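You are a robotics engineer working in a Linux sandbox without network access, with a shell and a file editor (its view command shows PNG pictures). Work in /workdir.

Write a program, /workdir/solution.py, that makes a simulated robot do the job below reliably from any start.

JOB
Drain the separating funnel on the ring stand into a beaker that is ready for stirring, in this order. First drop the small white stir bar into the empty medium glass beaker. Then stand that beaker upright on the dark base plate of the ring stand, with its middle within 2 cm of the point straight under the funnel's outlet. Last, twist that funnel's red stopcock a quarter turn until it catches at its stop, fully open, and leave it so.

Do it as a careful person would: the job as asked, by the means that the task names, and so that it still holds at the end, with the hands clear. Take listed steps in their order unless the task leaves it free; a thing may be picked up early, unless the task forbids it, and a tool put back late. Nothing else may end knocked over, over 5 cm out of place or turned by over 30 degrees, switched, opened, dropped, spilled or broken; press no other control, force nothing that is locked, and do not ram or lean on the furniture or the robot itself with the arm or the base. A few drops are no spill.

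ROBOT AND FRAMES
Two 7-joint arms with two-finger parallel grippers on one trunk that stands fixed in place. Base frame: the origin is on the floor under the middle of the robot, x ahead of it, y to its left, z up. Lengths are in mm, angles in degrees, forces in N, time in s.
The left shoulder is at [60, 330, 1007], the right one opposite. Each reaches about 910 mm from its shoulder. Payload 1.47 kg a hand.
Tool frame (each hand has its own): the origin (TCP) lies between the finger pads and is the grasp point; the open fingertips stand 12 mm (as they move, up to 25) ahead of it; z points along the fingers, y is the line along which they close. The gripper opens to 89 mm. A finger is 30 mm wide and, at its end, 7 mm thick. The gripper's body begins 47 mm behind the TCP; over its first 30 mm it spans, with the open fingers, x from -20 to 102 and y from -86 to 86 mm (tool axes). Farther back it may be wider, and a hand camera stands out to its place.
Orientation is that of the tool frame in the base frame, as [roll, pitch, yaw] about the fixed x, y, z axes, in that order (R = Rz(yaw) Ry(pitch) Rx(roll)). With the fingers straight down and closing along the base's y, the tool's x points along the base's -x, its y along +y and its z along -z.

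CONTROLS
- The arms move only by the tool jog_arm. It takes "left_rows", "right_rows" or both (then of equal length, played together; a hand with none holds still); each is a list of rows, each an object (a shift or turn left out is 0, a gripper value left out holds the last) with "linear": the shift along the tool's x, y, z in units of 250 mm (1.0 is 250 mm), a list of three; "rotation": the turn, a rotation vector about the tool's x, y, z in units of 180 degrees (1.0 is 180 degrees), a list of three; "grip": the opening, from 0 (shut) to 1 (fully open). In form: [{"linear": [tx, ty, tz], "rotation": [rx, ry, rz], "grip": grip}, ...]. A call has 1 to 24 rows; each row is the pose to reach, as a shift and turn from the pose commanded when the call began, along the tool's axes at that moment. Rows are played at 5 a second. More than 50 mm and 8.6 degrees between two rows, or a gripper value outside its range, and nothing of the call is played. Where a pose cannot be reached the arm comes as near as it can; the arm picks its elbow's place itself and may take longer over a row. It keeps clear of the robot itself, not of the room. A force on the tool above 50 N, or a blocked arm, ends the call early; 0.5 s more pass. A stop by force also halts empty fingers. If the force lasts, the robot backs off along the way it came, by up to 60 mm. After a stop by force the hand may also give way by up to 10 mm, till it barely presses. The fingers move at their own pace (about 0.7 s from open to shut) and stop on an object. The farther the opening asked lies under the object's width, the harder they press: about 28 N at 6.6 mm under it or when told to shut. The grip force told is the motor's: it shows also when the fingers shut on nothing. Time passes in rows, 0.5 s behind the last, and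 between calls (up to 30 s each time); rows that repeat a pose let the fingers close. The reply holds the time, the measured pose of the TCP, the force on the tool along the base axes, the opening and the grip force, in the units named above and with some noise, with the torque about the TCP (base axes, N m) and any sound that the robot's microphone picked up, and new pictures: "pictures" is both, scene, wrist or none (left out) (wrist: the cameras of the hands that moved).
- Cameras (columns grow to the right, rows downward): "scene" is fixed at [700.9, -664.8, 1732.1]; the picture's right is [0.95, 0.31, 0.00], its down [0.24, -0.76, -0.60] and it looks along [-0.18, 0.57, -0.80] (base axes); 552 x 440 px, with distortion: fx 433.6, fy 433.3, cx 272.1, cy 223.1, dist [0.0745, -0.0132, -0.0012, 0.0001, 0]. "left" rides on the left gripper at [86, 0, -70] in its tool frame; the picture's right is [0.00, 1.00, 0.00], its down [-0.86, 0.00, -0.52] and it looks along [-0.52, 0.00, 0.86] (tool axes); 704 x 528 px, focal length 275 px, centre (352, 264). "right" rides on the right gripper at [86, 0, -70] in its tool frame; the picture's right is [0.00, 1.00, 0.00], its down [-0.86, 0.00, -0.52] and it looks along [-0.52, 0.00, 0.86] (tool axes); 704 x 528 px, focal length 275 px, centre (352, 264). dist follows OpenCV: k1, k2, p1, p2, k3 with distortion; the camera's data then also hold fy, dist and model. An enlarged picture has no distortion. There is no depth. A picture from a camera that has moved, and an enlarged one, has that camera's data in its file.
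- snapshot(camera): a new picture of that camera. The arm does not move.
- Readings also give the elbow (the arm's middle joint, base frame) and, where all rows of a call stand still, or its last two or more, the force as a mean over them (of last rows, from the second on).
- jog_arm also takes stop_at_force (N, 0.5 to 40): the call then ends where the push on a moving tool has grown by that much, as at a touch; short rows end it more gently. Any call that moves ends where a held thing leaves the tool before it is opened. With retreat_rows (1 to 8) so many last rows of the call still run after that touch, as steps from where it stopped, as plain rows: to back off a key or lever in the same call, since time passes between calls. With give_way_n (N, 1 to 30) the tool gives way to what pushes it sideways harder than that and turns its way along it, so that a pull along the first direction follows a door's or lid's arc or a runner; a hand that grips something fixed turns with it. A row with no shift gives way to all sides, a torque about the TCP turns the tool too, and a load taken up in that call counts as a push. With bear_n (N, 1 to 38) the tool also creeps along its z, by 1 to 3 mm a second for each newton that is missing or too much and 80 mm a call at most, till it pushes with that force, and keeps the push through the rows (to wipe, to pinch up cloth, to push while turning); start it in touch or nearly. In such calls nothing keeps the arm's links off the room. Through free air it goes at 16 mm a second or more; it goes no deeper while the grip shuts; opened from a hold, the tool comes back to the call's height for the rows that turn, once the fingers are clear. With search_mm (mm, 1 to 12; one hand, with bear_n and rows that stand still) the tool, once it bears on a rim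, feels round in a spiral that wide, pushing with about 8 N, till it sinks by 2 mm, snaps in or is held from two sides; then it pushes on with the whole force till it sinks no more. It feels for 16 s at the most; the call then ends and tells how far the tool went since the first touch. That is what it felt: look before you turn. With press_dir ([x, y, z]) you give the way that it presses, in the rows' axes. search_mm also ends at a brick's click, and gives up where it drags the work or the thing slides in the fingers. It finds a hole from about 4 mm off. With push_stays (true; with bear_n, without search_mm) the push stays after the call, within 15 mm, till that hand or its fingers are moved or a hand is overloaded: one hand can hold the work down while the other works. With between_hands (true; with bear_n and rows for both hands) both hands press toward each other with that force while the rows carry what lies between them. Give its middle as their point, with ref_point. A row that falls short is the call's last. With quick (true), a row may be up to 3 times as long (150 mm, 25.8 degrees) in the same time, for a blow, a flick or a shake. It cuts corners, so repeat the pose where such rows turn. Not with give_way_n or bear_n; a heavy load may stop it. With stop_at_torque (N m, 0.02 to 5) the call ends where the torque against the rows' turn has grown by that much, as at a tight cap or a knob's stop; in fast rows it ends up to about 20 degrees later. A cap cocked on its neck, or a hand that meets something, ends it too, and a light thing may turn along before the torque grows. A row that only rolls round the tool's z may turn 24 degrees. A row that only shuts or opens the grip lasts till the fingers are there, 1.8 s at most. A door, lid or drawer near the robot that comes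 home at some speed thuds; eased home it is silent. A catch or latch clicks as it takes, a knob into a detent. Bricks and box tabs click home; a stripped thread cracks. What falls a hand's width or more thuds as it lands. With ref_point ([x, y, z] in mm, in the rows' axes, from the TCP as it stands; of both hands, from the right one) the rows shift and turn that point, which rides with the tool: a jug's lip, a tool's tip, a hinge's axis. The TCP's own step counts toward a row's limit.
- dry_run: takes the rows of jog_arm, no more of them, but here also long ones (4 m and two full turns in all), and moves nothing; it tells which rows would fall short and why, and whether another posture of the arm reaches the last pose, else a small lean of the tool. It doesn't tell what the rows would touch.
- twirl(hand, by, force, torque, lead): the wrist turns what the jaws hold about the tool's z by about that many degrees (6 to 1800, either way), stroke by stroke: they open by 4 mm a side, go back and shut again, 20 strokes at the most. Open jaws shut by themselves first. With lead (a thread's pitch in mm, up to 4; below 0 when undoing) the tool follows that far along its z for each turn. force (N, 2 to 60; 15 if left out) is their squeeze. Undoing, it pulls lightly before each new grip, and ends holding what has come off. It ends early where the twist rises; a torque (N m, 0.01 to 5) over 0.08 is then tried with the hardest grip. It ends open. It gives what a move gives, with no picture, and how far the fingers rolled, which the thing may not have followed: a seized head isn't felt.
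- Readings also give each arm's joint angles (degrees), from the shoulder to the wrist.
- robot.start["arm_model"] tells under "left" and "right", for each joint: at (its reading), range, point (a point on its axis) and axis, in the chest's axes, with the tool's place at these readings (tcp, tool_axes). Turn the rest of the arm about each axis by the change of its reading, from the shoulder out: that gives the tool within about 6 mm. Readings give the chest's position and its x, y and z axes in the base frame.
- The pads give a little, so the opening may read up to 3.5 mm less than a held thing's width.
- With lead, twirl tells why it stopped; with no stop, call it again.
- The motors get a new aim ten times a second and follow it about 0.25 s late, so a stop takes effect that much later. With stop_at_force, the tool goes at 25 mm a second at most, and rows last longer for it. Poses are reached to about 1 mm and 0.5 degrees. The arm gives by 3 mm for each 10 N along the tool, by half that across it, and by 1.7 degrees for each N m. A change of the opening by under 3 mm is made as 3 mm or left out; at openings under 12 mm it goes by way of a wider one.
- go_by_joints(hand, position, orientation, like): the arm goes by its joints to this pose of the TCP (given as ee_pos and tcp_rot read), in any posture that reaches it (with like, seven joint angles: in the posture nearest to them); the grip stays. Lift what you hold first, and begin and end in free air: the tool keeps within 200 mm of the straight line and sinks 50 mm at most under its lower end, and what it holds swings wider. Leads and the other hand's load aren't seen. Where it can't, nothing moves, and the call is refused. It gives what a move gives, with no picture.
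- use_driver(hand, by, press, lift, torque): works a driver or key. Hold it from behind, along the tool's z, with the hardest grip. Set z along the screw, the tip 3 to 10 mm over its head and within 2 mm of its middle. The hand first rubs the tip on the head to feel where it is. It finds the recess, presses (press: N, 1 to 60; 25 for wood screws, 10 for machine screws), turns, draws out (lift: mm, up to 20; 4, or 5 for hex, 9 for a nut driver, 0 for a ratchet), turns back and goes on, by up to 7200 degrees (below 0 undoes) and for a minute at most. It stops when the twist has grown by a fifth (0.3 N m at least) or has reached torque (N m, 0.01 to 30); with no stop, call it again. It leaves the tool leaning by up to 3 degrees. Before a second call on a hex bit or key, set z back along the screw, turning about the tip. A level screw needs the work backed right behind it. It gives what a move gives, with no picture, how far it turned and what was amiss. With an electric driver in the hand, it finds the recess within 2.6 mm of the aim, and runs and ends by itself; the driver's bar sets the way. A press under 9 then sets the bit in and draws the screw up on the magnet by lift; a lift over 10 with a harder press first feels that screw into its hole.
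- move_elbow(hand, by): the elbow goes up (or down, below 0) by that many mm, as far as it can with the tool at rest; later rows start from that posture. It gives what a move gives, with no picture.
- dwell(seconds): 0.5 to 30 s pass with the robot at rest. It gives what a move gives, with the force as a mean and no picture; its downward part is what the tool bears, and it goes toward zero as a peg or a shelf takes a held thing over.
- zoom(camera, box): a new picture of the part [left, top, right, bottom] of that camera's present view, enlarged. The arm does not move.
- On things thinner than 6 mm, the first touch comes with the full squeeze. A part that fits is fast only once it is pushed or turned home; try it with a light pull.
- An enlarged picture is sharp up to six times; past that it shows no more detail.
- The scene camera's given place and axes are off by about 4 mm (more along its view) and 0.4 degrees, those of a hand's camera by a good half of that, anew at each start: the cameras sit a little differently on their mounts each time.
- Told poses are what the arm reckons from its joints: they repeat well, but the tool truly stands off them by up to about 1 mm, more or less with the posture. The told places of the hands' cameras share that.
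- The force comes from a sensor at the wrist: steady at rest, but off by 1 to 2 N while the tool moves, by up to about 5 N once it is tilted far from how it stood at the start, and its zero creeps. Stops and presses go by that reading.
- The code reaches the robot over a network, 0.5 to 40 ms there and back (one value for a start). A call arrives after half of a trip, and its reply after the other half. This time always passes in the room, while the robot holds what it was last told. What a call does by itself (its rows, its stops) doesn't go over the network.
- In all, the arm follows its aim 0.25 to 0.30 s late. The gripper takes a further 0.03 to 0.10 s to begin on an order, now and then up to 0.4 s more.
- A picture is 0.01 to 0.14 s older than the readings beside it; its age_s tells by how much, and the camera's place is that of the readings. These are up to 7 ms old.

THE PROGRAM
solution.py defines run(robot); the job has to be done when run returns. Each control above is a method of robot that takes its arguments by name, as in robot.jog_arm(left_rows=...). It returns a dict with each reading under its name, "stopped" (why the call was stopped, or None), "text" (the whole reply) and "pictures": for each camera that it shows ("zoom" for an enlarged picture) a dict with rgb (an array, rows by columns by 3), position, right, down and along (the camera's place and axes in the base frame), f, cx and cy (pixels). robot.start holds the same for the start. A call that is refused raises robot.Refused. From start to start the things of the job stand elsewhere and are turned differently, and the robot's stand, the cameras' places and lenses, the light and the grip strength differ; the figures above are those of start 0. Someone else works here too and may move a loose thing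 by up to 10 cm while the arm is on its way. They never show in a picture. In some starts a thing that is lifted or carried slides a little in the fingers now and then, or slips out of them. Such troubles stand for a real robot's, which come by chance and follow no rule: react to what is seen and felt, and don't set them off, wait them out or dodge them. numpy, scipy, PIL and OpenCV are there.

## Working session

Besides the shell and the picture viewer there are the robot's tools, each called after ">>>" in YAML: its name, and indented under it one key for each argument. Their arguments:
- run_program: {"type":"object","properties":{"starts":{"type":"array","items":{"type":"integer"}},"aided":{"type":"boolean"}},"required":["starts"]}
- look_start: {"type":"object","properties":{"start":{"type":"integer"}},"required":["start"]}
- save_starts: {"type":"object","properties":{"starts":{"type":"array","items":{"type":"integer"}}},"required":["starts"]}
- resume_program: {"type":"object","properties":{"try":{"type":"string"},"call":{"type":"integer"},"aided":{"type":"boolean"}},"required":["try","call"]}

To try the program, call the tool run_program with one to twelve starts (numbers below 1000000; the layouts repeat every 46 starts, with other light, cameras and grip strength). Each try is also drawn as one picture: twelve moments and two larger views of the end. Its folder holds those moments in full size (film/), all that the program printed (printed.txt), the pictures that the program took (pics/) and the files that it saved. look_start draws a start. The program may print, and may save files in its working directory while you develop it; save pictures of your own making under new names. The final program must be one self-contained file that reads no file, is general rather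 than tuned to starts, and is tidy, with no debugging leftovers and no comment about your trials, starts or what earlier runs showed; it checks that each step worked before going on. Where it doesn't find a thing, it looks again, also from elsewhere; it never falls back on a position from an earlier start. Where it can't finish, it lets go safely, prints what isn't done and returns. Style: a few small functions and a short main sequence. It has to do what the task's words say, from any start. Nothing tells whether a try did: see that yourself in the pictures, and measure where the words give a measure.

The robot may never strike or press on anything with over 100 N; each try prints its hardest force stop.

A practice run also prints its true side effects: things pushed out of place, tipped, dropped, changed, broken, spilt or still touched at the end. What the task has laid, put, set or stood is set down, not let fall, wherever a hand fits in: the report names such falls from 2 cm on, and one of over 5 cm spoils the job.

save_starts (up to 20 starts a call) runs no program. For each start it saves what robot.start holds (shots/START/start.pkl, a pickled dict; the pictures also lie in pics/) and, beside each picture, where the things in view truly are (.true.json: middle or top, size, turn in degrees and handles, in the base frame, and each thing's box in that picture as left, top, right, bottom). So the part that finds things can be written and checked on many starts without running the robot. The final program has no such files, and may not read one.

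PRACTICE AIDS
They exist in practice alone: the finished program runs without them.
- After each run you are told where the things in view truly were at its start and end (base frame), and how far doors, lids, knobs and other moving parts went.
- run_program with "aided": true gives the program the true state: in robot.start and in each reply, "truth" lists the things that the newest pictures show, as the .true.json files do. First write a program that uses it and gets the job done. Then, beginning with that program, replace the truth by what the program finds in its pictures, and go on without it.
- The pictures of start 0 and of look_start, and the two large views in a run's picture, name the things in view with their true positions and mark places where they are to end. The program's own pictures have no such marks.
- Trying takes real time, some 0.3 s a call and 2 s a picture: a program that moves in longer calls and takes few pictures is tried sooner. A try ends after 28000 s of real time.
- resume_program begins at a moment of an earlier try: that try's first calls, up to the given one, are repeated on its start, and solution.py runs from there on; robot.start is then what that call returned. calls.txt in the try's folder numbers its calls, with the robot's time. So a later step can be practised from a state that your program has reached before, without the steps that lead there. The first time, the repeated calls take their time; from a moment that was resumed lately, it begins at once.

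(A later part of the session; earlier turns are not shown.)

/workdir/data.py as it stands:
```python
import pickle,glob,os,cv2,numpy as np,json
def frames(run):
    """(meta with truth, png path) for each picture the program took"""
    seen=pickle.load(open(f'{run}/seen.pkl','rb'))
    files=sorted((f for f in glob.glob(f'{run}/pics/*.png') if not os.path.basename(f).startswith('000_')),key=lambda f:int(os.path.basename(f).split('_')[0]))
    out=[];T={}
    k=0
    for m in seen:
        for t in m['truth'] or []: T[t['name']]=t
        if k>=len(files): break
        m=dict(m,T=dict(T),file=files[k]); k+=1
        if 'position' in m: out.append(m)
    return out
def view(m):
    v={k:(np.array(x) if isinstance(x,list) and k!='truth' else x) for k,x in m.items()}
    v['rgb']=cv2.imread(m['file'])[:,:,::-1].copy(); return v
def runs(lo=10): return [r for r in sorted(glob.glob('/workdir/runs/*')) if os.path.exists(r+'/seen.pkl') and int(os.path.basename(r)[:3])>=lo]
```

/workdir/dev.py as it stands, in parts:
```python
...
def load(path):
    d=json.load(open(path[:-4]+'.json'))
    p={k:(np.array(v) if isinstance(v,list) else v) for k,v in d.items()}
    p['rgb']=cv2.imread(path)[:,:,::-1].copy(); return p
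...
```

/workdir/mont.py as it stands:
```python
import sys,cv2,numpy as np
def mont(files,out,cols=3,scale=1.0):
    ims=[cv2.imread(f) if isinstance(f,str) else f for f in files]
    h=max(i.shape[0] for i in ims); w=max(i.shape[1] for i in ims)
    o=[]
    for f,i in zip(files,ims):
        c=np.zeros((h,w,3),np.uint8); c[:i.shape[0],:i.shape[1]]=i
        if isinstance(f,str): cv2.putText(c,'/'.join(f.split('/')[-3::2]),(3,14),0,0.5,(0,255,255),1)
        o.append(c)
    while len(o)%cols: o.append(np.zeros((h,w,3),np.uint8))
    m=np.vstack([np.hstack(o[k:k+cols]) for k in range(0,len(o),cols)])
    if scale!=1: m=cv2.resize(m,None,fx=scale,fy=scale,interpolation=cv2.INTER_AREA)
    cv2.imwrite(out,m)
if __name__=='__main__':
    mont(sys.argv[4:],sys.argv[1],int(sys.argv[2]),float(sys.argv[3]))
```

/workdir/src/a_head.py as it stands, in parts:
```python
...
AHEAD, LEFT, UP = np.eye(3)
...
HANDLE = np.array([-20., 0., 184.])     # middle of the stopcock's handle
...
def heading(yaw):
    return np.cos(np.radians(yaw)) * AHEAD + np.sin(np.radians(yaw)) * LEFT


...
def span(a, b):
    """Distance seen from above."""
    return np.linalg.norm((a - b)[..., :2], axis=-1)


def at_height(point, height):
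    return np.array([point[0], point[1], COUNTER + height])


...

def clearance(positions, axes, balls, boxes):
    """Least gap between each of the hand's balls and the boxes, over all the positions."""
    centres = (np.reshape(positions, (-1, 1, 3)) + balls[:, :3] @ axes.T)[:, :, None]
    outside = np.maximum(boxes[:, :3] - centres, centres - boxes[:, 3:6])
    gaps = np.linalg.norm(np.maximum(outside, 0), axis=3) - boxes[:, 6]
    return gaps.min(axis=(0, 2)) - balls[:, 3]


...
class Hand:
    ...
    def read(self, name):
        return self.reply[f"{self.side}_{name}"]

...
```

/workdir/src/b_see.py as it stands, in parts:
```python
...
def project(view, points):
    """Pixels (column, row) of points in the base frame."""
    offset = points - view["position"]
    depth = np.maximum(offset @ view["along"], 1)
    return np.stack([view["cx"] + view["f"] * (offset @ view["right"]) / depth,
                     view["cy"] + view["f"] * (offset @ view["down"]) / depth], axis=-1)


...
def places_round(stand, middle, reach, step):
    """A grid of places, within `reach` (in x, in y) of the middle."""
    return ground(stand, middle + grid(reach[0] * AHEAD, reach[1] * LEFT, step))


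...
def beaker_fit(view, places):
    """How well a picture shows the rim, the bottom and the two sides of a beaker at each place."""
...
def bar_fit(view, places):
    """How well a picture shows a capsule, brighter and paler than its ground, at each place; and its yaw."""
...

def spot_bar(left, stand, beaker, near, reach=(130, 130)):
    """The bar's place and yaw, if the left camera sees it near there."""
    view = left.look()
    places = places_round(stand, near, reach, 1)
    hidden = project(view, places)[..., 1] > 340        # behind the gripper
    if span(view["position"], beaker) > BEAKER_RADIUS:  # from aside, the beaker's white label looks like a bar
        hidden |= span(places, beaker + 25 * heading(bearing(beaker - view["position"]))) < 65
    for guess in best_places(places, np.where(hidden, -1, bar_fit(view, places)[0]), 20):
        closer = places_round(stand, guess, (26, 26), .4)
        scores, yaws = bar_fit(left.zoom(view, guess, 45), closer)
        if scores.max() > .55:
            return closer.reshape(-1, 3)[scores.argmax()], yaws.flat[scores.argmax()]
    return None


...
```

>>> run_program:
  starts: [16,31,44,3]
  aided: true

```text
start 16: the program ran to its end; ended at 217 s after 169 calls; force stops 0; side effects: none; picture: runs/011_start16/film.png
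truly, at the start (base frame, mm): magnetic stir bar middle [878.0, 119.0, 904.0], turned 93.0 degrees; medium glass beaker middle [687.0, -202.0, 947.0], turned -94.0 degrees; ring stand base top [740.0, 20.0, 912.0], turned -90.0 degrees; ring stand stopcock middle [734.0, 20.0, 1084.0], turned to 0.0 degrees (shut 0.0, open 90.0); separating funnel middle [740.0, 20.0, 1161.0], turned 0.0 degrees
truly, at the end (base frame, mm): magnetic stir bar middle [737.0, 19.0, 920.0], turned 149.0 degrees; medium glass beaker middle [738.0, 18.0, 959.0], turned -78.0 degrees; ring stand base top [740.0, 20.0, 912.0], turned -90.0 degrees; ring stand stopcock middle [734.0, 20.0, 1085.0], turned to 90.0 degrees (shut 0.0, open 90.0); separating funnel middle [740.0, 20.0, 1163.0], turned 0.0 degrees; ring stand middle [770.0, 20.0, 1150.0], turned -90.0 degrees; glass cloth middle [752.0, 348.0, 901.0], its own corners [[621.0, 465.0, 903.0], [633.0, 226.0, 901.0], [875.0, 236.0, 902.0], [863.0, 475.0, 901.0]], 100% lying open; dispenser head middle [790.0, -280.0, 1022.0], turned -90.0 degrees; dispenser piston middle [830.0, -280.0, 1166.0], slid to -0.0 (shut 0.0, open 30.0); dye bottle middle [830.0, -280.0, 992.0], turned -90.0 degrees
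truly, parts that move: ring stand stopcock turns from 0 (shut) to 90 (open) degrees: 0 at the start, 0 to 90 on the way, 90 at the end; dispenser piston slides from 0 (shut) to 30 (open) mm: -0 at the start, -0 to -0 on the way, -0 at the end

start 31: the program ran to its end; ended at 413 s after 304 calls; force stops 0; side effects: none; picture: runs/011_start31/film.png
truly, at the start (base frame, mm): magnetic stir bar middle [631.0, -66.0, 904.0], turned 53.0 degrees; medium glass beaker middle [777.0, -136.0, 947.0], turned -101.0 degrees; ring stand base top [740.0, 20.0, 912.0], turned -90.0 degrees; ring stand stopcock middle [734.0, 20.0, 1084.0], turned to 0.0 degrees (shut 0.0, open 90.0)
truly, at the end (base frame, mm): magnetic stir bar middle [615.0, -164.0, 904.0], turned 33.0 degrees; medium glass beaker middle [634.0, -108.0, 947.0], turned -95.0 degrees; ring stand base top [740.0, 20.0, 912.0], turned -90.0 degrees; ring stand stopcock middle [734.0, 20.0, 1084.0], turned to 0.0 degrees (shut 0.0, open 90.0); separating funnel middle [740.0, 20.0, 1161.0], turned 0.0 degrees; dispenser head middle [789.0, -280.0, 1022.0], turned -90.0 degrees; dispenser piston middle [830.0, -280.0, 1166.0], slid to -0.0 (shut 0.0, open 30.0); ring stand middle [770.0, 20.0, 1150.0], turned -90.0 degrees; glass cloth middle [752.0, 348.0, 901.0], its own corners [[621.0, 465.0, 903.0], [633.0, 226.0, 901.0], [875.0, 236.0, 902.0], [863.0, 475.0, 901.0]], 100% lying open; dye bottle middle [830.0, -280.0, 992.0], turned -90.0 degrees; cork ring top [700.0, -580.0, 918.0], turned -90.0 degrees; glass stopper middle [914.0, -436.0, 1099.0], turned 110.0 degrees; amber reagent bottle middle [914.0, -436.0, 1000.0], turned 110.0 degrees
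truly, parts that move: ring stand stopcock turns from 0 (shut) to 90 (open) degrees: 0 at the start, 0 to 0 on the way, 0 at the end; dispenser piston slides from 0 (shut) to 30 (open) mm: -0 at the start, -0 to -0 on the way, -0 at the end
Not done (the stir bar cannot be reached): the stir bar is not in the beaker; the beaker is not under the outlet; the stopcock is not open.

start 44: the program ran to its end; ended at 270 s after 209 calls; force stops 0; side effects: none; picture: runs/011_start44/film.png
truly, at the start (base frame, mm): magnetic stir bar middle [554.0, 171.0, 904.0], turned -121.0 degrees; medium glass beaker middle [585.0, -288.0, 947.0], turned -27.0 degrees; ring stand base top [690.0, 20.0, 912.0], turned -90.0 degrees; ring stand stopcock middle [684.0, 20.0, 1084.0], turned to 0.0 degrees (shut 0.0, open 90.0); separating funnel middle [690.0, 20.0, 1161.0], turned 0.0 degrees
truly, at the end (base frame, mm): magnetic stir bar middle [686.0, 29.0, 920.0], turned -34.0 degrees; medium glass beaker middle [693.0, 20.0, 959.0], turned -3.0 degrees; ring stand base top [690.0, 20.0, 912.0], turned -90.0 degrees; ring stand stopcock middle [684.0, 20.0, 1085.0], turned to 90.0 degrees (shut 0.0, open 90.0); separating funnel middle [690.0, 20.0, 1163.0], turned 0.0 degrees; ring stand middle [720.0, 20.0, 1150.0], turned -90.0 degrees; glass cloth middle [702.0, 348.0, 901.0], its own corners [[571.0, 465.0, 903.0], [583.0, 226.0, 901.0], [825.0, 236.0, 902.0], [813.0, 475.0, 901.0]], 100% lying open; dispenser head middle [739.0, -280.0, 1022.0], turned -90.0 degrees; dispenser piston middle [780.0, -280.0, 1166.0], slid to -0.0 (shut 0.0, open 30.0); dye bottle middle [780.0, -280.0, 992.0], turned -90.0 degrees
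truly, parts that move: ring stand stopcock turns from 0 (shut) to 90 (open) degrees: 0 at the start, 0 to 90 on the way, 90 at the end; dispenser piston slides from 0 (shut) to 30 (open) mm: -0 at the start, -0 to -0 on the way, -0 at the end

start 3: the program ran to its end; ended at 172 s after 136 calls; force stops 0; side effects: none; picture: runs/011_start3/film.png
truly, at the start (base frame, mm): magnetic stir bar middle [718.0, 118.0, 904.0], turned -152.0 degrees; medium glass beaker middle [678.0, -382.0, 947.0], turned -137.0 degrees; ring stand base top [740.0, 20.0, 912.0], turned -90.0 degrees; ring stand stopcock middle [734.0, 20.0, 1084.0], turned to 0.0 degrees (shut 0.0, open 90.0); separating funnel middle [740.0, 20.0, 1161.0], turned 0.0 degrees
truly, at the end (base frame, mm): magnetic stir bar middle [726.0, 25.0, 920.0], turned 151.0 degrees; medium glass beaker middle [732.0, 20.0, 959.0], turned -98.0 degrees; ring stand base top [740.0, 20.0, 912.0], turned -90.0 degrees; ring stand stopcock middle [734.0, 20.0, 1085.0], turned to 90.0 degrees (shut 0.0, open 90.0); separating funnel middle [740.0, 20.0, 1163.0], turned 0.0 degrees; ring stand middle [770.0, 20.0, 1150.0], turned -90.0 degrees; glass cloth middle [752.0, 348.0, 901.0], its own corners [[621.0, 465.0, 903.0], [633.0, 226.0, 901.0], [875.0, 236.0, 902.0], [863.0, 475.0, 901.0]], 100% lying open; dispenser head middle [790.0, -280.0, 1022.0], turned -90.0 degrees; dispenser piston middle [830.0, -280.0, 1166.0], slid to -0.0 (shut 0.0, open 30.0); dye bottle middle [830.0, -280.0, 992.0], turned -90.0 degrees
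truly, parts that move: ring stand stopcock turns from 0 (shut) to 90 (open) degrees: 0 at the start, 0 to 90 on the way, 90 at the end; dispenser piston slides from 0 (shut) to 30 (open) mm: -0 at the start, -0 to -0 on the way, -0 at the end
```

```bash
cd /workdir && cat > lg.sh <<'E'
#!/bin/sh
# events of a run without the plain moves
grep -vE "^  #.* w=[0-9.]+/[0-9.]+ *$" /workdir/runs/$1/log.txt | grep -v "^HANDLE" | sed -E 's/q=\[[^]]*\] //; s/F=\[[^]]*\] //; s/stopped in row [0-9]+ \((left|right) hand\): //; s/\.0\b//g' | cut -c1-${2:-150}
E
chmod +x lg.sh; ./lg.sh 011_start31
```

```text
TRI [719.5, 22.5, 1083.3] err [-0.5, 2.5, -0.7] mount [1, -1.1, -0.4] [0.06 0.08 0.03]
BEAKER right [774, -135, 900] err [-3, 1] [0.34, 0.5] true [777, -136, 947] 0
BAR ([629.9, -62.7, 900], 55.99999999999682) err ([-1.1, 3.3], 3) [0.9, 0.87] true [631, -66, 904]
MEET [-108, -220, 0] 27 False
BEAKER right [775.5, -132.5, 900] err [-1.5, 3.5] [0.42, 0.49] true [777, -136, 947] 0
BEAKER right [775.5, -132.5, 900] err [-1.5, 3.5] [0.49, 0.49] true [777, -136, 947] 0
  #45 t=57.2 r p=[623.7, -196, 971] w=67.7/27.5 TOUCH 
BEAKER right [631.2, -195.5, 900] err [-2.8, 2.5] [0.42, 0.52] true [634, -198, 947] 0
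PLAN [-110, -85, 0] 55.99999999999682 yaw -34 tilt 30 open 42 False
BAR ([630.9, -67.1, 900], 51.999999999997044) err ([-0.1, -1.1], -1) [0.86, 0.85] true [631, -66, 904]
PLAN [-109, -90, 0] 51.999999999997044 yaw -38 tilt 22 open 42 False
  #64 t=82.6 l p=[629.8, -66, 928] w=42.2/0.1 TOUCH 
TAKE_BAR False
  #71 t=97 l p=[631.8, 162.1, 928.2] w=29.9/27.6 TOUCH 
BEAKER right [632, -196, 900] err [-2, 2] [0.52, 0.7] true [634, -198, 947] 0
BAR ([626.3, 162.9, 900], 79.99999999999545) err ([-0.7, 0.9], 0) [0.8, 0.65] true [627, 162, 904]
MEET [-108, -218, 0] 24 True
PLAN [-113, 140, 0] 79.99999999999545 yaw -100 tilt 0 open 20 True
BAR ([625.3, 161.3, 900], 83.99999999999523) err ([-1.7, -0.7], 4) [0.67, 0.66] true [627, 162, 904]
PLAN [-114, 139, 0] 83.99999999999523 yaw -96 tilt 0 open 20 True
  #97 t=133.4 l p=[624.6, 160.9, 925.2] w=16/0.1 TOUCH 
TAKE_BAR True
  #107 t=150.8 l p=[626.1, -163.8, 1036.7] w=0/22.9 the held thing left the tool ['heard: thud']
DROP_BAR False
BEAKER right [632, -197, 900] err [-2, 1] [0.52, 0.71] true [634, -198, 947] 0
BAR None err None [0.63, 0.3, 0.34, 0.24, 0.29] true [615, -165, 904]
BAR ([616.1, 219.1, 900], 179.99999999998977) err ([1.1, 384.1], -34) [0.69, 0.56] true [615, -165, 904]
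MEET [-108, -130, 0] 15 False
BEAKER right [631.5, -195.5, 900] err [-2.5, 2.5] [0.37, 0.5] true [634, -198, 947] 0
BEAKER right [633, -196.5, 900] err [-1, 1.5] [0.42, 0.47] true [634, -198, 947] 0
  #143 t=201.3 r p=[623.8, -107.1, 970.9] w=67.7/27.5 TOUCH 
BEAKER right [630.9, -105.6, 900] err [-3.1, 2.4] [0.44, 0.49] true [634, -108, 947] 0
PLAN [-123, 197, 0] 179.99999999998977 yaw 0 tilt 8 open 20 True
BAR ([607.5, 301.5, 900], 79.99999999999545) err ([-7.5, 465.5], 47) [0.67, 0.69] true [615, -164, 904]
PLAN [-132, 279, 0] 79.99999999999545 yaw 0 tilt 15 open 42 False
BAR None err None [0.55, 0.49, 0.44, 0.5, 0.49] true [615, -164, 904]
TAKE_BAR False
BEAKER right [632, -107.5, 900] err [-2, 0.5] [0.55, 0.7] true [634, -108, 947] 0
BAR ([614.1, 426.1, 900], 0) err ([-0.9, 590.1], -33) [0.68, 0.35, 0.59] true [615, -164, 904]
MEET [-108, -130, 0] 15 True
PLAN [-125, 404, 0] 0 yaw 0 tilt 8 open 20 True
BAR None err None [0.57, 0.45, 0.5, 0.41, 0.43] true [615, -164, 904]
TAKE_BAR False
BEAKER right [632, -106.5, 900] err [-2, 1.5] [0.52, 0.7] true [634, -108, 947] 0
BAR None err None [0.65, 0.41, 0.28, 0.45, 0.36] true [615, -164, 904]
BAR ([531.5, -38.5, 900], 0) err ([-83.5, 125.5], -33) [0.62, 0.64] true [615, -164, 904]
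MEET [-108, -129, 0] 15 True
PLAN [-208, -61, 0] 0 yaw -10 tilt 50 open 24 False
BAR ([526.3, -24.5, 900], 3.9999999999997726) err ([-88.7, 139.5], -29) [0.64, 0.64] true [615, -164, 904]
PLAN [-213, -47, 0] 3.9999999999997726 yaw -16 tilt 50 open 28 False
TAKE_BAR False
BEAKER right [632, -106.5, 900] err [-2, 1.5] [0.54, 0.7] true [634, -108, 947] 0
BAR None err None [0.62, 0.33, 0.33, 0.33, 0.31] true [615, -164, 904]
BAR ([532.1, -36.3, 900], 163.99999999999068) err ([-82.9, 127.7], -49) [0.6, 0.45, 0.28, 0.27, 0.59] true [615, -164, 904]
MEET [-108, -129, 0] 15 True
PLAN [-207, -59, 0] 163.99999999999068 yaw -16 tilt 44 open 20 False
BAR ([531.5, 11.7, 900], 87.999999999995) err ([-83.5, 175.7], 55) [0.56, 0.56] true [615, -164, 904]
PLAN [-208, -11, 0] 87.999999999995 yaw -2 tilt 50 open 42 False
BAR ([529.3, -3.3, 900], 147.9999999999916) err ([-85.7, 160.7], -65) [0.61, 0.57] true [615, -164, 904]
PLAN [-210, -26, 0] 147.9999999999916 yaw -12 tilt 50 open 28 False
TAKE_BAR False
BEAKER right [632, -106.5, 900] err [-2, 1.5] [0.55, 0.71] true [634, -108, 947] 0
BAR None err None [0.66, 0.3, 0.38, 0.3, 0.29] true [615, -164, 904]
BAR None err None [0.61, 0.28, 0.26, 0.24, 0.23] true [615, -164, 904]
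BAR ([1010.3, -63.3, 900], 151.99999999999136) err ([395.3, 100.7], -61) [0.66, 0.58] true [615, -164, 904]
MEET [-108, -129, 0] 15 True
```

View /workdir/runs/011_start31/film.png

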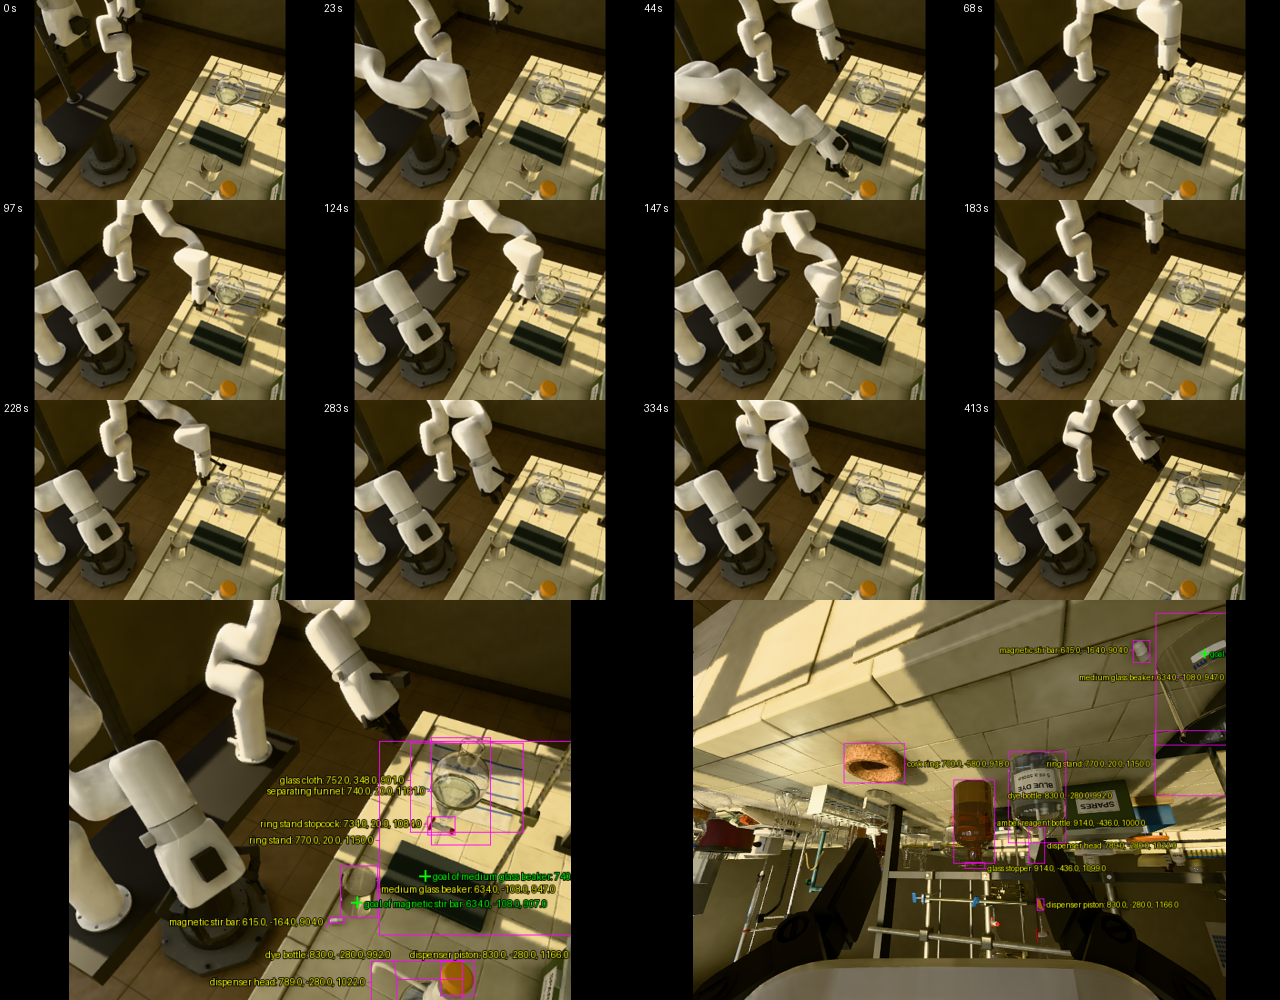

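```bash
cd /workdir && for s in 16 44 3; do echo == $s; ./lg.sh 011_start$s 130 | grep -vE "^PLAN|^MEET" | sed -E 's/ true .*//; s/\.[0-9]{6,}//'; done
```

```text
== 16
TRI [720.1, 19.9, 1084.1] err [0.1, -0.1, 0.1] mount [-0.8, -0.8, -0.3] [ 0.04 -0.03  0.  ]
BEAKER right [689.1, -202.1, 900] err [2.1, -0.1] [0.52, 0.71]
BAR ([881.5, 118.9, 900], 91) err ([3.5, -0.1], -1) [0.91, 0.86]
BEAKER right [688.6, -201.1, 900] err [1.6, 0.9] [0.53, 0.66]
BEAKER right [688.6, -202.1, 900] err [1.6, -0.1] [0.54, 0.6]
  #45 t=56 r p=[625.2, -110.6, 971.2] w=67.6/27.9 TOUCH 
BEAKER right [633.6, -109.4, 900] err [1.6, 0.6] [0.63, 0.71]
BAR ([878.3, 118.9, 900], 91) err ([0.3, -0.1], -1) [0.8, 0.83]
  #64 t=81.5 l p=[871.6, 126.3, 929.8] w=34.1/0.3 TOUCH 
TAKE_BAR False
  #71 t=93.7 l p=[631.9, 160.1, 939.7] w=8.1/28.7 TOUCH 
BEAKER right [632.6, -107.6, 900] err [0.6, 2.4] [0.57, 0.7]
BAR ([623.3, 161.3, 900], 171) err ([0.3, 0.3], 2) [0.82, 0.81]
BAR ([622.9, 161.7, 900], 171) err ([-0.1, 0.7], 2) [0.75, 0.75]
  #97 t=127.5 l p=[623.3, 160.9, 926.9] w=22.1/0 TOUCH 
TAKE_BAR True
BEAKER left [632.6, -111.1, 900] err [0.6, -1.1] [0.58, 0.63]
BAR ([630.6, -109.5, 900], 143) err ([-0.4, -0.5], 1) [0.93, 0.92]
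DROP_BAR True
BEAKER right [633.6, -110.1, 900] err [1.6, -0.1] [0.62, 0.72]
BEAKER right [633.6, -110.1, 900] err [1.6, -0.1] [0.6, 0.63]
  #135 t=180.9 r p=[733.6, 18.3, 983] w=67.6/27.2 TOUCH 
BEAKER right [740.3, 17.1, 912] err [1.3, -0.9] [0.65, 0.71]
TRI [720.4, 20, 1084.2] err [0.4, 0, 0.2] mount [-0.6, -1, -0.4] [ 0.05 -0.03 -0.  ]
BEAKER right [738.3, 18.6, 912] err [-0.7, 0.6] [0.75, 0.81]
  #164 t=212.1 r p=[697.1, 20.2, 1085.5] w=6/27.5 the torque grew by the amount asked 
TWIST_HANDLE True
== 44
TRI [670, 18.5, 1083.6] err [-0, -1.5, -0.4] mount [-0.4, 0.3, 0.2] [-0.02 -0.03 -0.01]
BEAKER right [585.5, -288, 900] err [0.5, -0] [0.58, 0.66]
BAR ([555.2, 173.5, 900], 59) err ([1.2, 2.5], 1) [0.8, 0.73]
BEAKER right [581.5, -288, 900] err [-3.5, -0] [0.53, 0.67]
BEAKER right [582.5, -288, 900] err [-2.5, -0] [0.52, 0.58]
  #45 t=56.7 r p=[574.5, -112.2, 970.6] w=66.5/21.2 TOUCH 
BEAKER right [583.4, -112.3, 900] err [-2.6, -1.3] [0.59, 0.68]
BAR ([553, 168.9, 900], 59) err ([-1, -2.1], 1) [0.67, 0.67]
  #64 t=83 l p=[554.4, 170.6, 932.1] w=21.6/0.1 TOUCH 
TAKE_BAR False
BEAKER right [585, -108, 900] err [-1, 3] [0.57, 0.66]
BAR ([554.8, 173.5, 900], 59) err ([0.8, 2.5], 1) [0.88, 0.73]
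BAR None err None [0.62, 0.53, 0.52, 0.43, 0.36]
TAKE_BAR False
BEAKER right [586, -110, 900] err [-0, 1] [0.58, 0.66]
BAR ([555.2, 173.5, 900], 59) err ([1.2, 2.5], 1) [0.86, 0.73]
BAR None err None [0.61, 0.49, 0.51, 0.45, 0.39]
TAKE_BAR False
BEAKER right [586.5, -109.5, 900] err [0.5, 1.5] [0.56, 0.66]
BAR ([554.8, 173.5, 900], 59) err ([0.8, 2.5], 1) [0.86, 0.74]
BAR ([553.2, 168.5, 900], 59) err ([-0.8, -2.5], 1) [0.74, 0.65]
  #137 t=176.7 l p=[554.9, 170.1, 931.4] w=21.6/0.1 TOUCH 
TAKE_BAR True
BEAKER left [589, -109.5, 900] err [3, 1.5] [0.57, 0.58]
BAR ([581.4, -99.5, 900], 139) err ([1.4, 1.5], 1) [0.94, 0.91]
DROP_BAR True
BEAKER right [582.5, -112, 900] err [-3.5, -1] [0.59, 0.67]
BEAKER right [582.5, -112, 900] err [-3.5, -1] [0.59, 0.62]
  #175 t=233.9 r p=[681.9, 18, 983] w=66.5/20.8 TOUCH 
BEAKER right [689.3, 18, 912] err [-3.7, -2] [0.63, 0.72]
TRI [669.6, 18.8, 1083.4] err [-0.4, -1.2, -0.6] mount [-0.3, 0.3, 0.1] [-0.02 -0.05 -0.02]
BEAKER right [688.3, 20.5, 912] err [-4.7, 0.5] [0.7, 0.78]
  #204 t=265.7 r p=[646.7, 19.3, 1085.2] w=6/20.4 the torque grew by the amount asked 
TWIST_HANDLE True
== 3
TRI [720.5, 20.7, 1083.9] err [0.5, 0.7, -0.1] mount [0.7, -1.9, -0.8] [0.1  0.06 0.03]
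BEAKER right [678, -382.3, 900] err [-0, -0.3] [0.44, 0.67]
BAR ([714.9, 115.3, 900], 23) err ([-3.1, -2.7], -4) [0.89, 0.88]
BEAKER right [681.5, -381.3, 900] err [3.5, 0.7] [0.53, 0.57]
BEAKER right [680, -381.3, 900] err [2, 0.7] [0.55, 0.55]
  #45 t=57.5 r p=[626.7, -109, 973] w=65.9/24.2 TOUCH 
BEAKER right [632.3, -107.8, 900] err [1.3, 2.2] [0.58, 0.66]
BAR ([716.3, 114.1, 900], 23) err ([-1.7, -3.9], -4) [0.71, 0.68]
  #64 t=82.3 l p=[714.2, 112.8, 930.6] w=20/0 TOUCH 
TAKE_BAR True
BEAKER left [629.3, -111.3, 900] err [-1.7, -1.3] [0.56, 0.64]
BAR ([617.7, -105.9, 900], 143) err ([-2.3, -1.9], 1) [0.95, 0.91]
DROP_BAR True
BEAKER right [631.3, -107.8, 900] err [1.3, 1.2] [0.56, 0.66]
BEAKER right [630.3, -106.8, 900] err [0.3, 2.2] [0.5, 0.58]
  #102 t=136.7 r p=[733.3, 20.8, 990.9] w=65.7/27.3 TOUCH 
BEAKER right [734.9, 23, 912] err [2.9, 3] [0.63, 0.65]
TRI [720.4, 20.6, 1084.2] err [0.4, 0.6, 0.2] mount [0.6, -2, -0.8] [0.11 0.06 0.03]
BEAKER right [732.4, 22, 912] err [0.4, 2] [0.67, 0.75]
  #131 t=167 r p=[697.1, 20.6, 1086.2] w=6/27.1 the torque grew by the amount asked 
TWIST_HANDLE True
```

```bash
cd /workdir && cat > /tmp/t_fb.py <<'E'
import sys; sys.path.insert(0,'/workdir')
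from data import *
from mont import mont
exec(open('/workdir/src/a_head.py').read()); exec(open('/workdir/src/b_see.py').read())
out=[]
for r in runs(11):
  for m in frames(r):
    if m['tag']=='spot_bar' and 'zoom' in m['file']:
        v=view(m); T=v['T']; stand=at_height(T['ring stand stopcock']['pivot'],0)
        d=v['along']+v['right']*(352-v['cx'])/v['f']+v['down']*(264-v['cy'])/v['f']; c=v['position']+d*(900-v['position'][2])/d[2]
        pl=places_round(stand,c,(26,26),.4); s,y=bar_fit(v,pl); p=pl.reshape(-1,3)[s.argmax()]
        ok=span(p,np.array(T['magnetic stir bar']['centre']))<8
        if s.max()>.5 and (not ok or s.max()<.7):
            im=v['rgb'][:,:,::-1].copy(); u=project(v,p+4*UP).astype(int); cv2.circle(im,tuple(map(int,u)),90,(0,255,0) if ok else (0,0,255),3); cv2.putText(im,f'{s.max():.2f}',(10,50),0,1.6,(0,255,255),3)
            out.append((ok,im))
out.sort(key=lambda o:o[0]); mont([o[1] for o in out][:20],'/tmp/m.png',5,.42); print(len(out))
E
python3 /tmp/t_fb.py
```

```text
18
```

View /tmp/m.png

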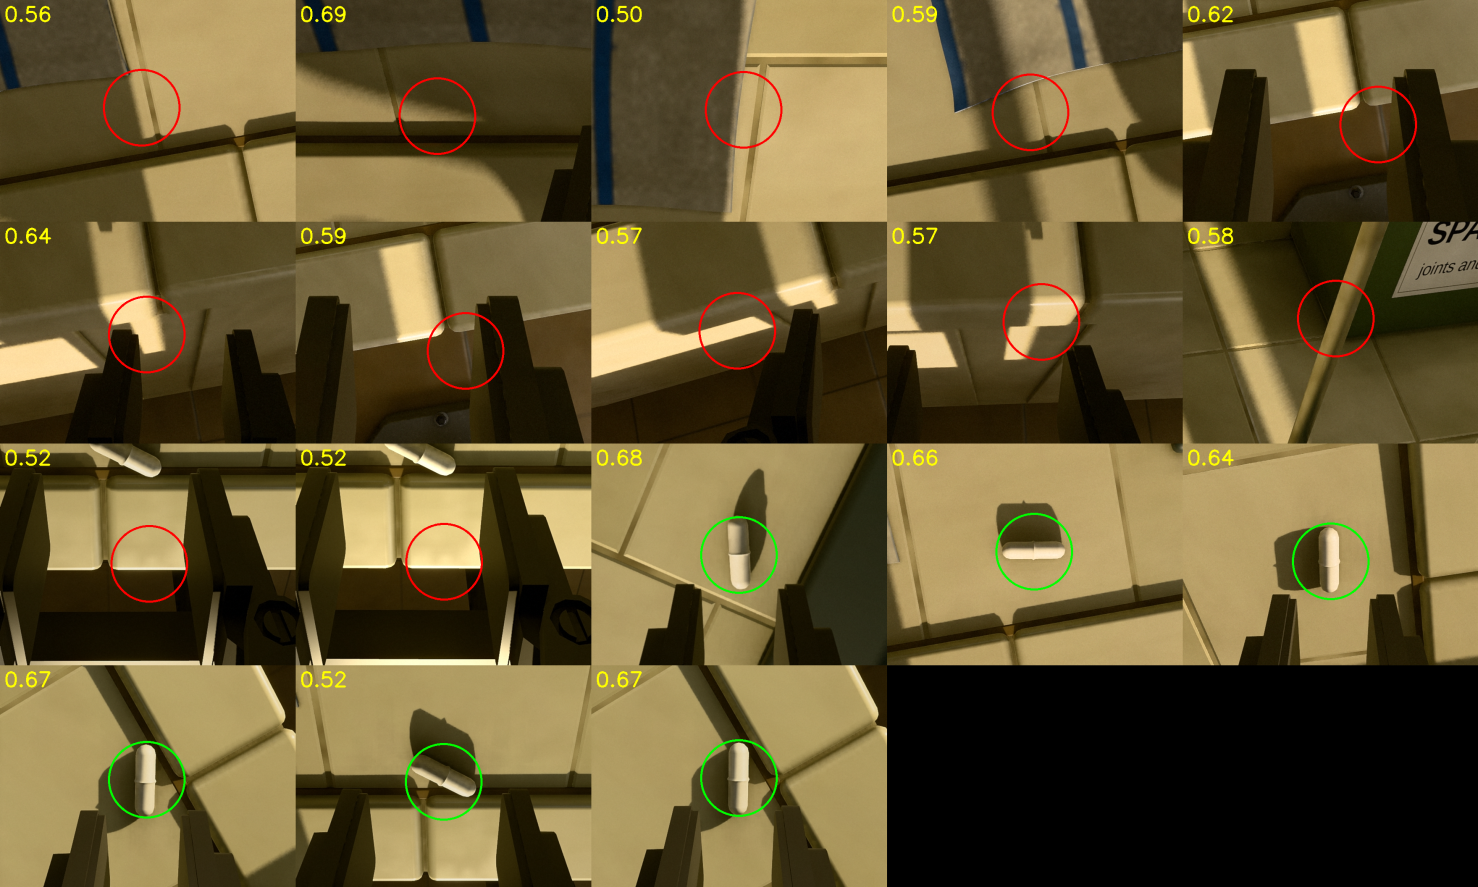

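```bash
cd /workdir && cat > /tmp/t_b3.py <<'E'
import sys; sys.path.insert(0,'/workdir')
from data import *
from mont import mont
exec(open('/workdir/src/a_head.py').read()); exec(open('/workdir/src/b_see.py').read())
I=[]
fs=frames('/workdir/runs/011_start31')
for m in [m for m in fs if m['tag']=='spot_beaker' and 'zoom' in m['file']][:3]:
    v=view(m); T=v['T']; c=np.array(T['medium glass beaker']['centre'])-47*UP; stand=at_height(T['ring stand stopcock']['pivot'],0)
    pl=places_round(stand,c,(16,16),1); s=beaker_fit(v,pl); f=pl.reshape(-1,3)[s.argmax()]
    im=v['rgb'][:,:,::-1].copy()
    for rad,h in ((35.6,93),(33.3,1)):
        for p in project(v,f+rad*np.array([heading(a) for a in range(0,360,15)])+h*UP): cv2.circle(im,tuple(map(int,p)),2,(255,0,255),-1)
    I.append(im)
I+=[cv2.imread(m['file']) for m in fs if m['tag']=='spot_handle' and 'zoom' in m['file']][1:4]
mont(I,'/tmp/m.png',3,.7)
E
python3 /tmp/t_b3.py; grep -h HANDLE runs/011_start31/log.txt; python3 - <<'E'
import pickle
for s in (31,16,44,3):
    S=pickle.load(open(f'/workdir/shots/{s}/start.pkl','rb')); print(S['chest position'],S['chest axes'],S['pictures']['right']['f'],S['pictures']['left']['f'], [k for k in S['pictures']['right']])
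E
```

```text
HANDLE None
HANDLE ([1.4, 0.5, -0.2], 0.0)
HANDLE ([1.4, 0.7, -0.3], 0.0)
HANDLE ([1.4, 1.7, 1.6], 0.0)
HANDLE ([1.4, -0.0, -2.2], 0.0)
[-0.2, 0.1, 1006.9] [[1.0, -0.0002, 0.0], [0.0002, 1.0, 0.0], [0.0, 0.0, 1.0]] 274.8 274.8 ['position', 'right', 'down', 'along', 'f', 'cx', 'cy', 'age_s', 'rgb']
[-0.1, -0.2, 1007.0] [[1.0, 0.0, 0.0], [0.0, 1.0, 0.0], [0.0, 0.0, 1.0]] 274.8 274.8 ['position', 'right', 'down', 'along', 'f', 'cx', 'cy', 'age_s', 'rgb']
[0.0, -0.0, 1007.1] [[1.0, -0.0002, 0.0], [0.0002, 1.0, 0.0], [0.0, 0.0, 1.0]] 274.8 274.8 ['position', 'right', 'down', 'along', 'f', 'cx', 'cy', 'age_s', 'rgb']
[-0.1, 0.1, 1007.0] [[1.0, 0.0, 0.0], [0.0, 1.0, 0.0], [0.0, 0.0, 1.0]] 274.8 274.8 ['position', 'right', 'down', 'along', 'f', 'cx', 'cy', 'age_s', 'rgb']
```

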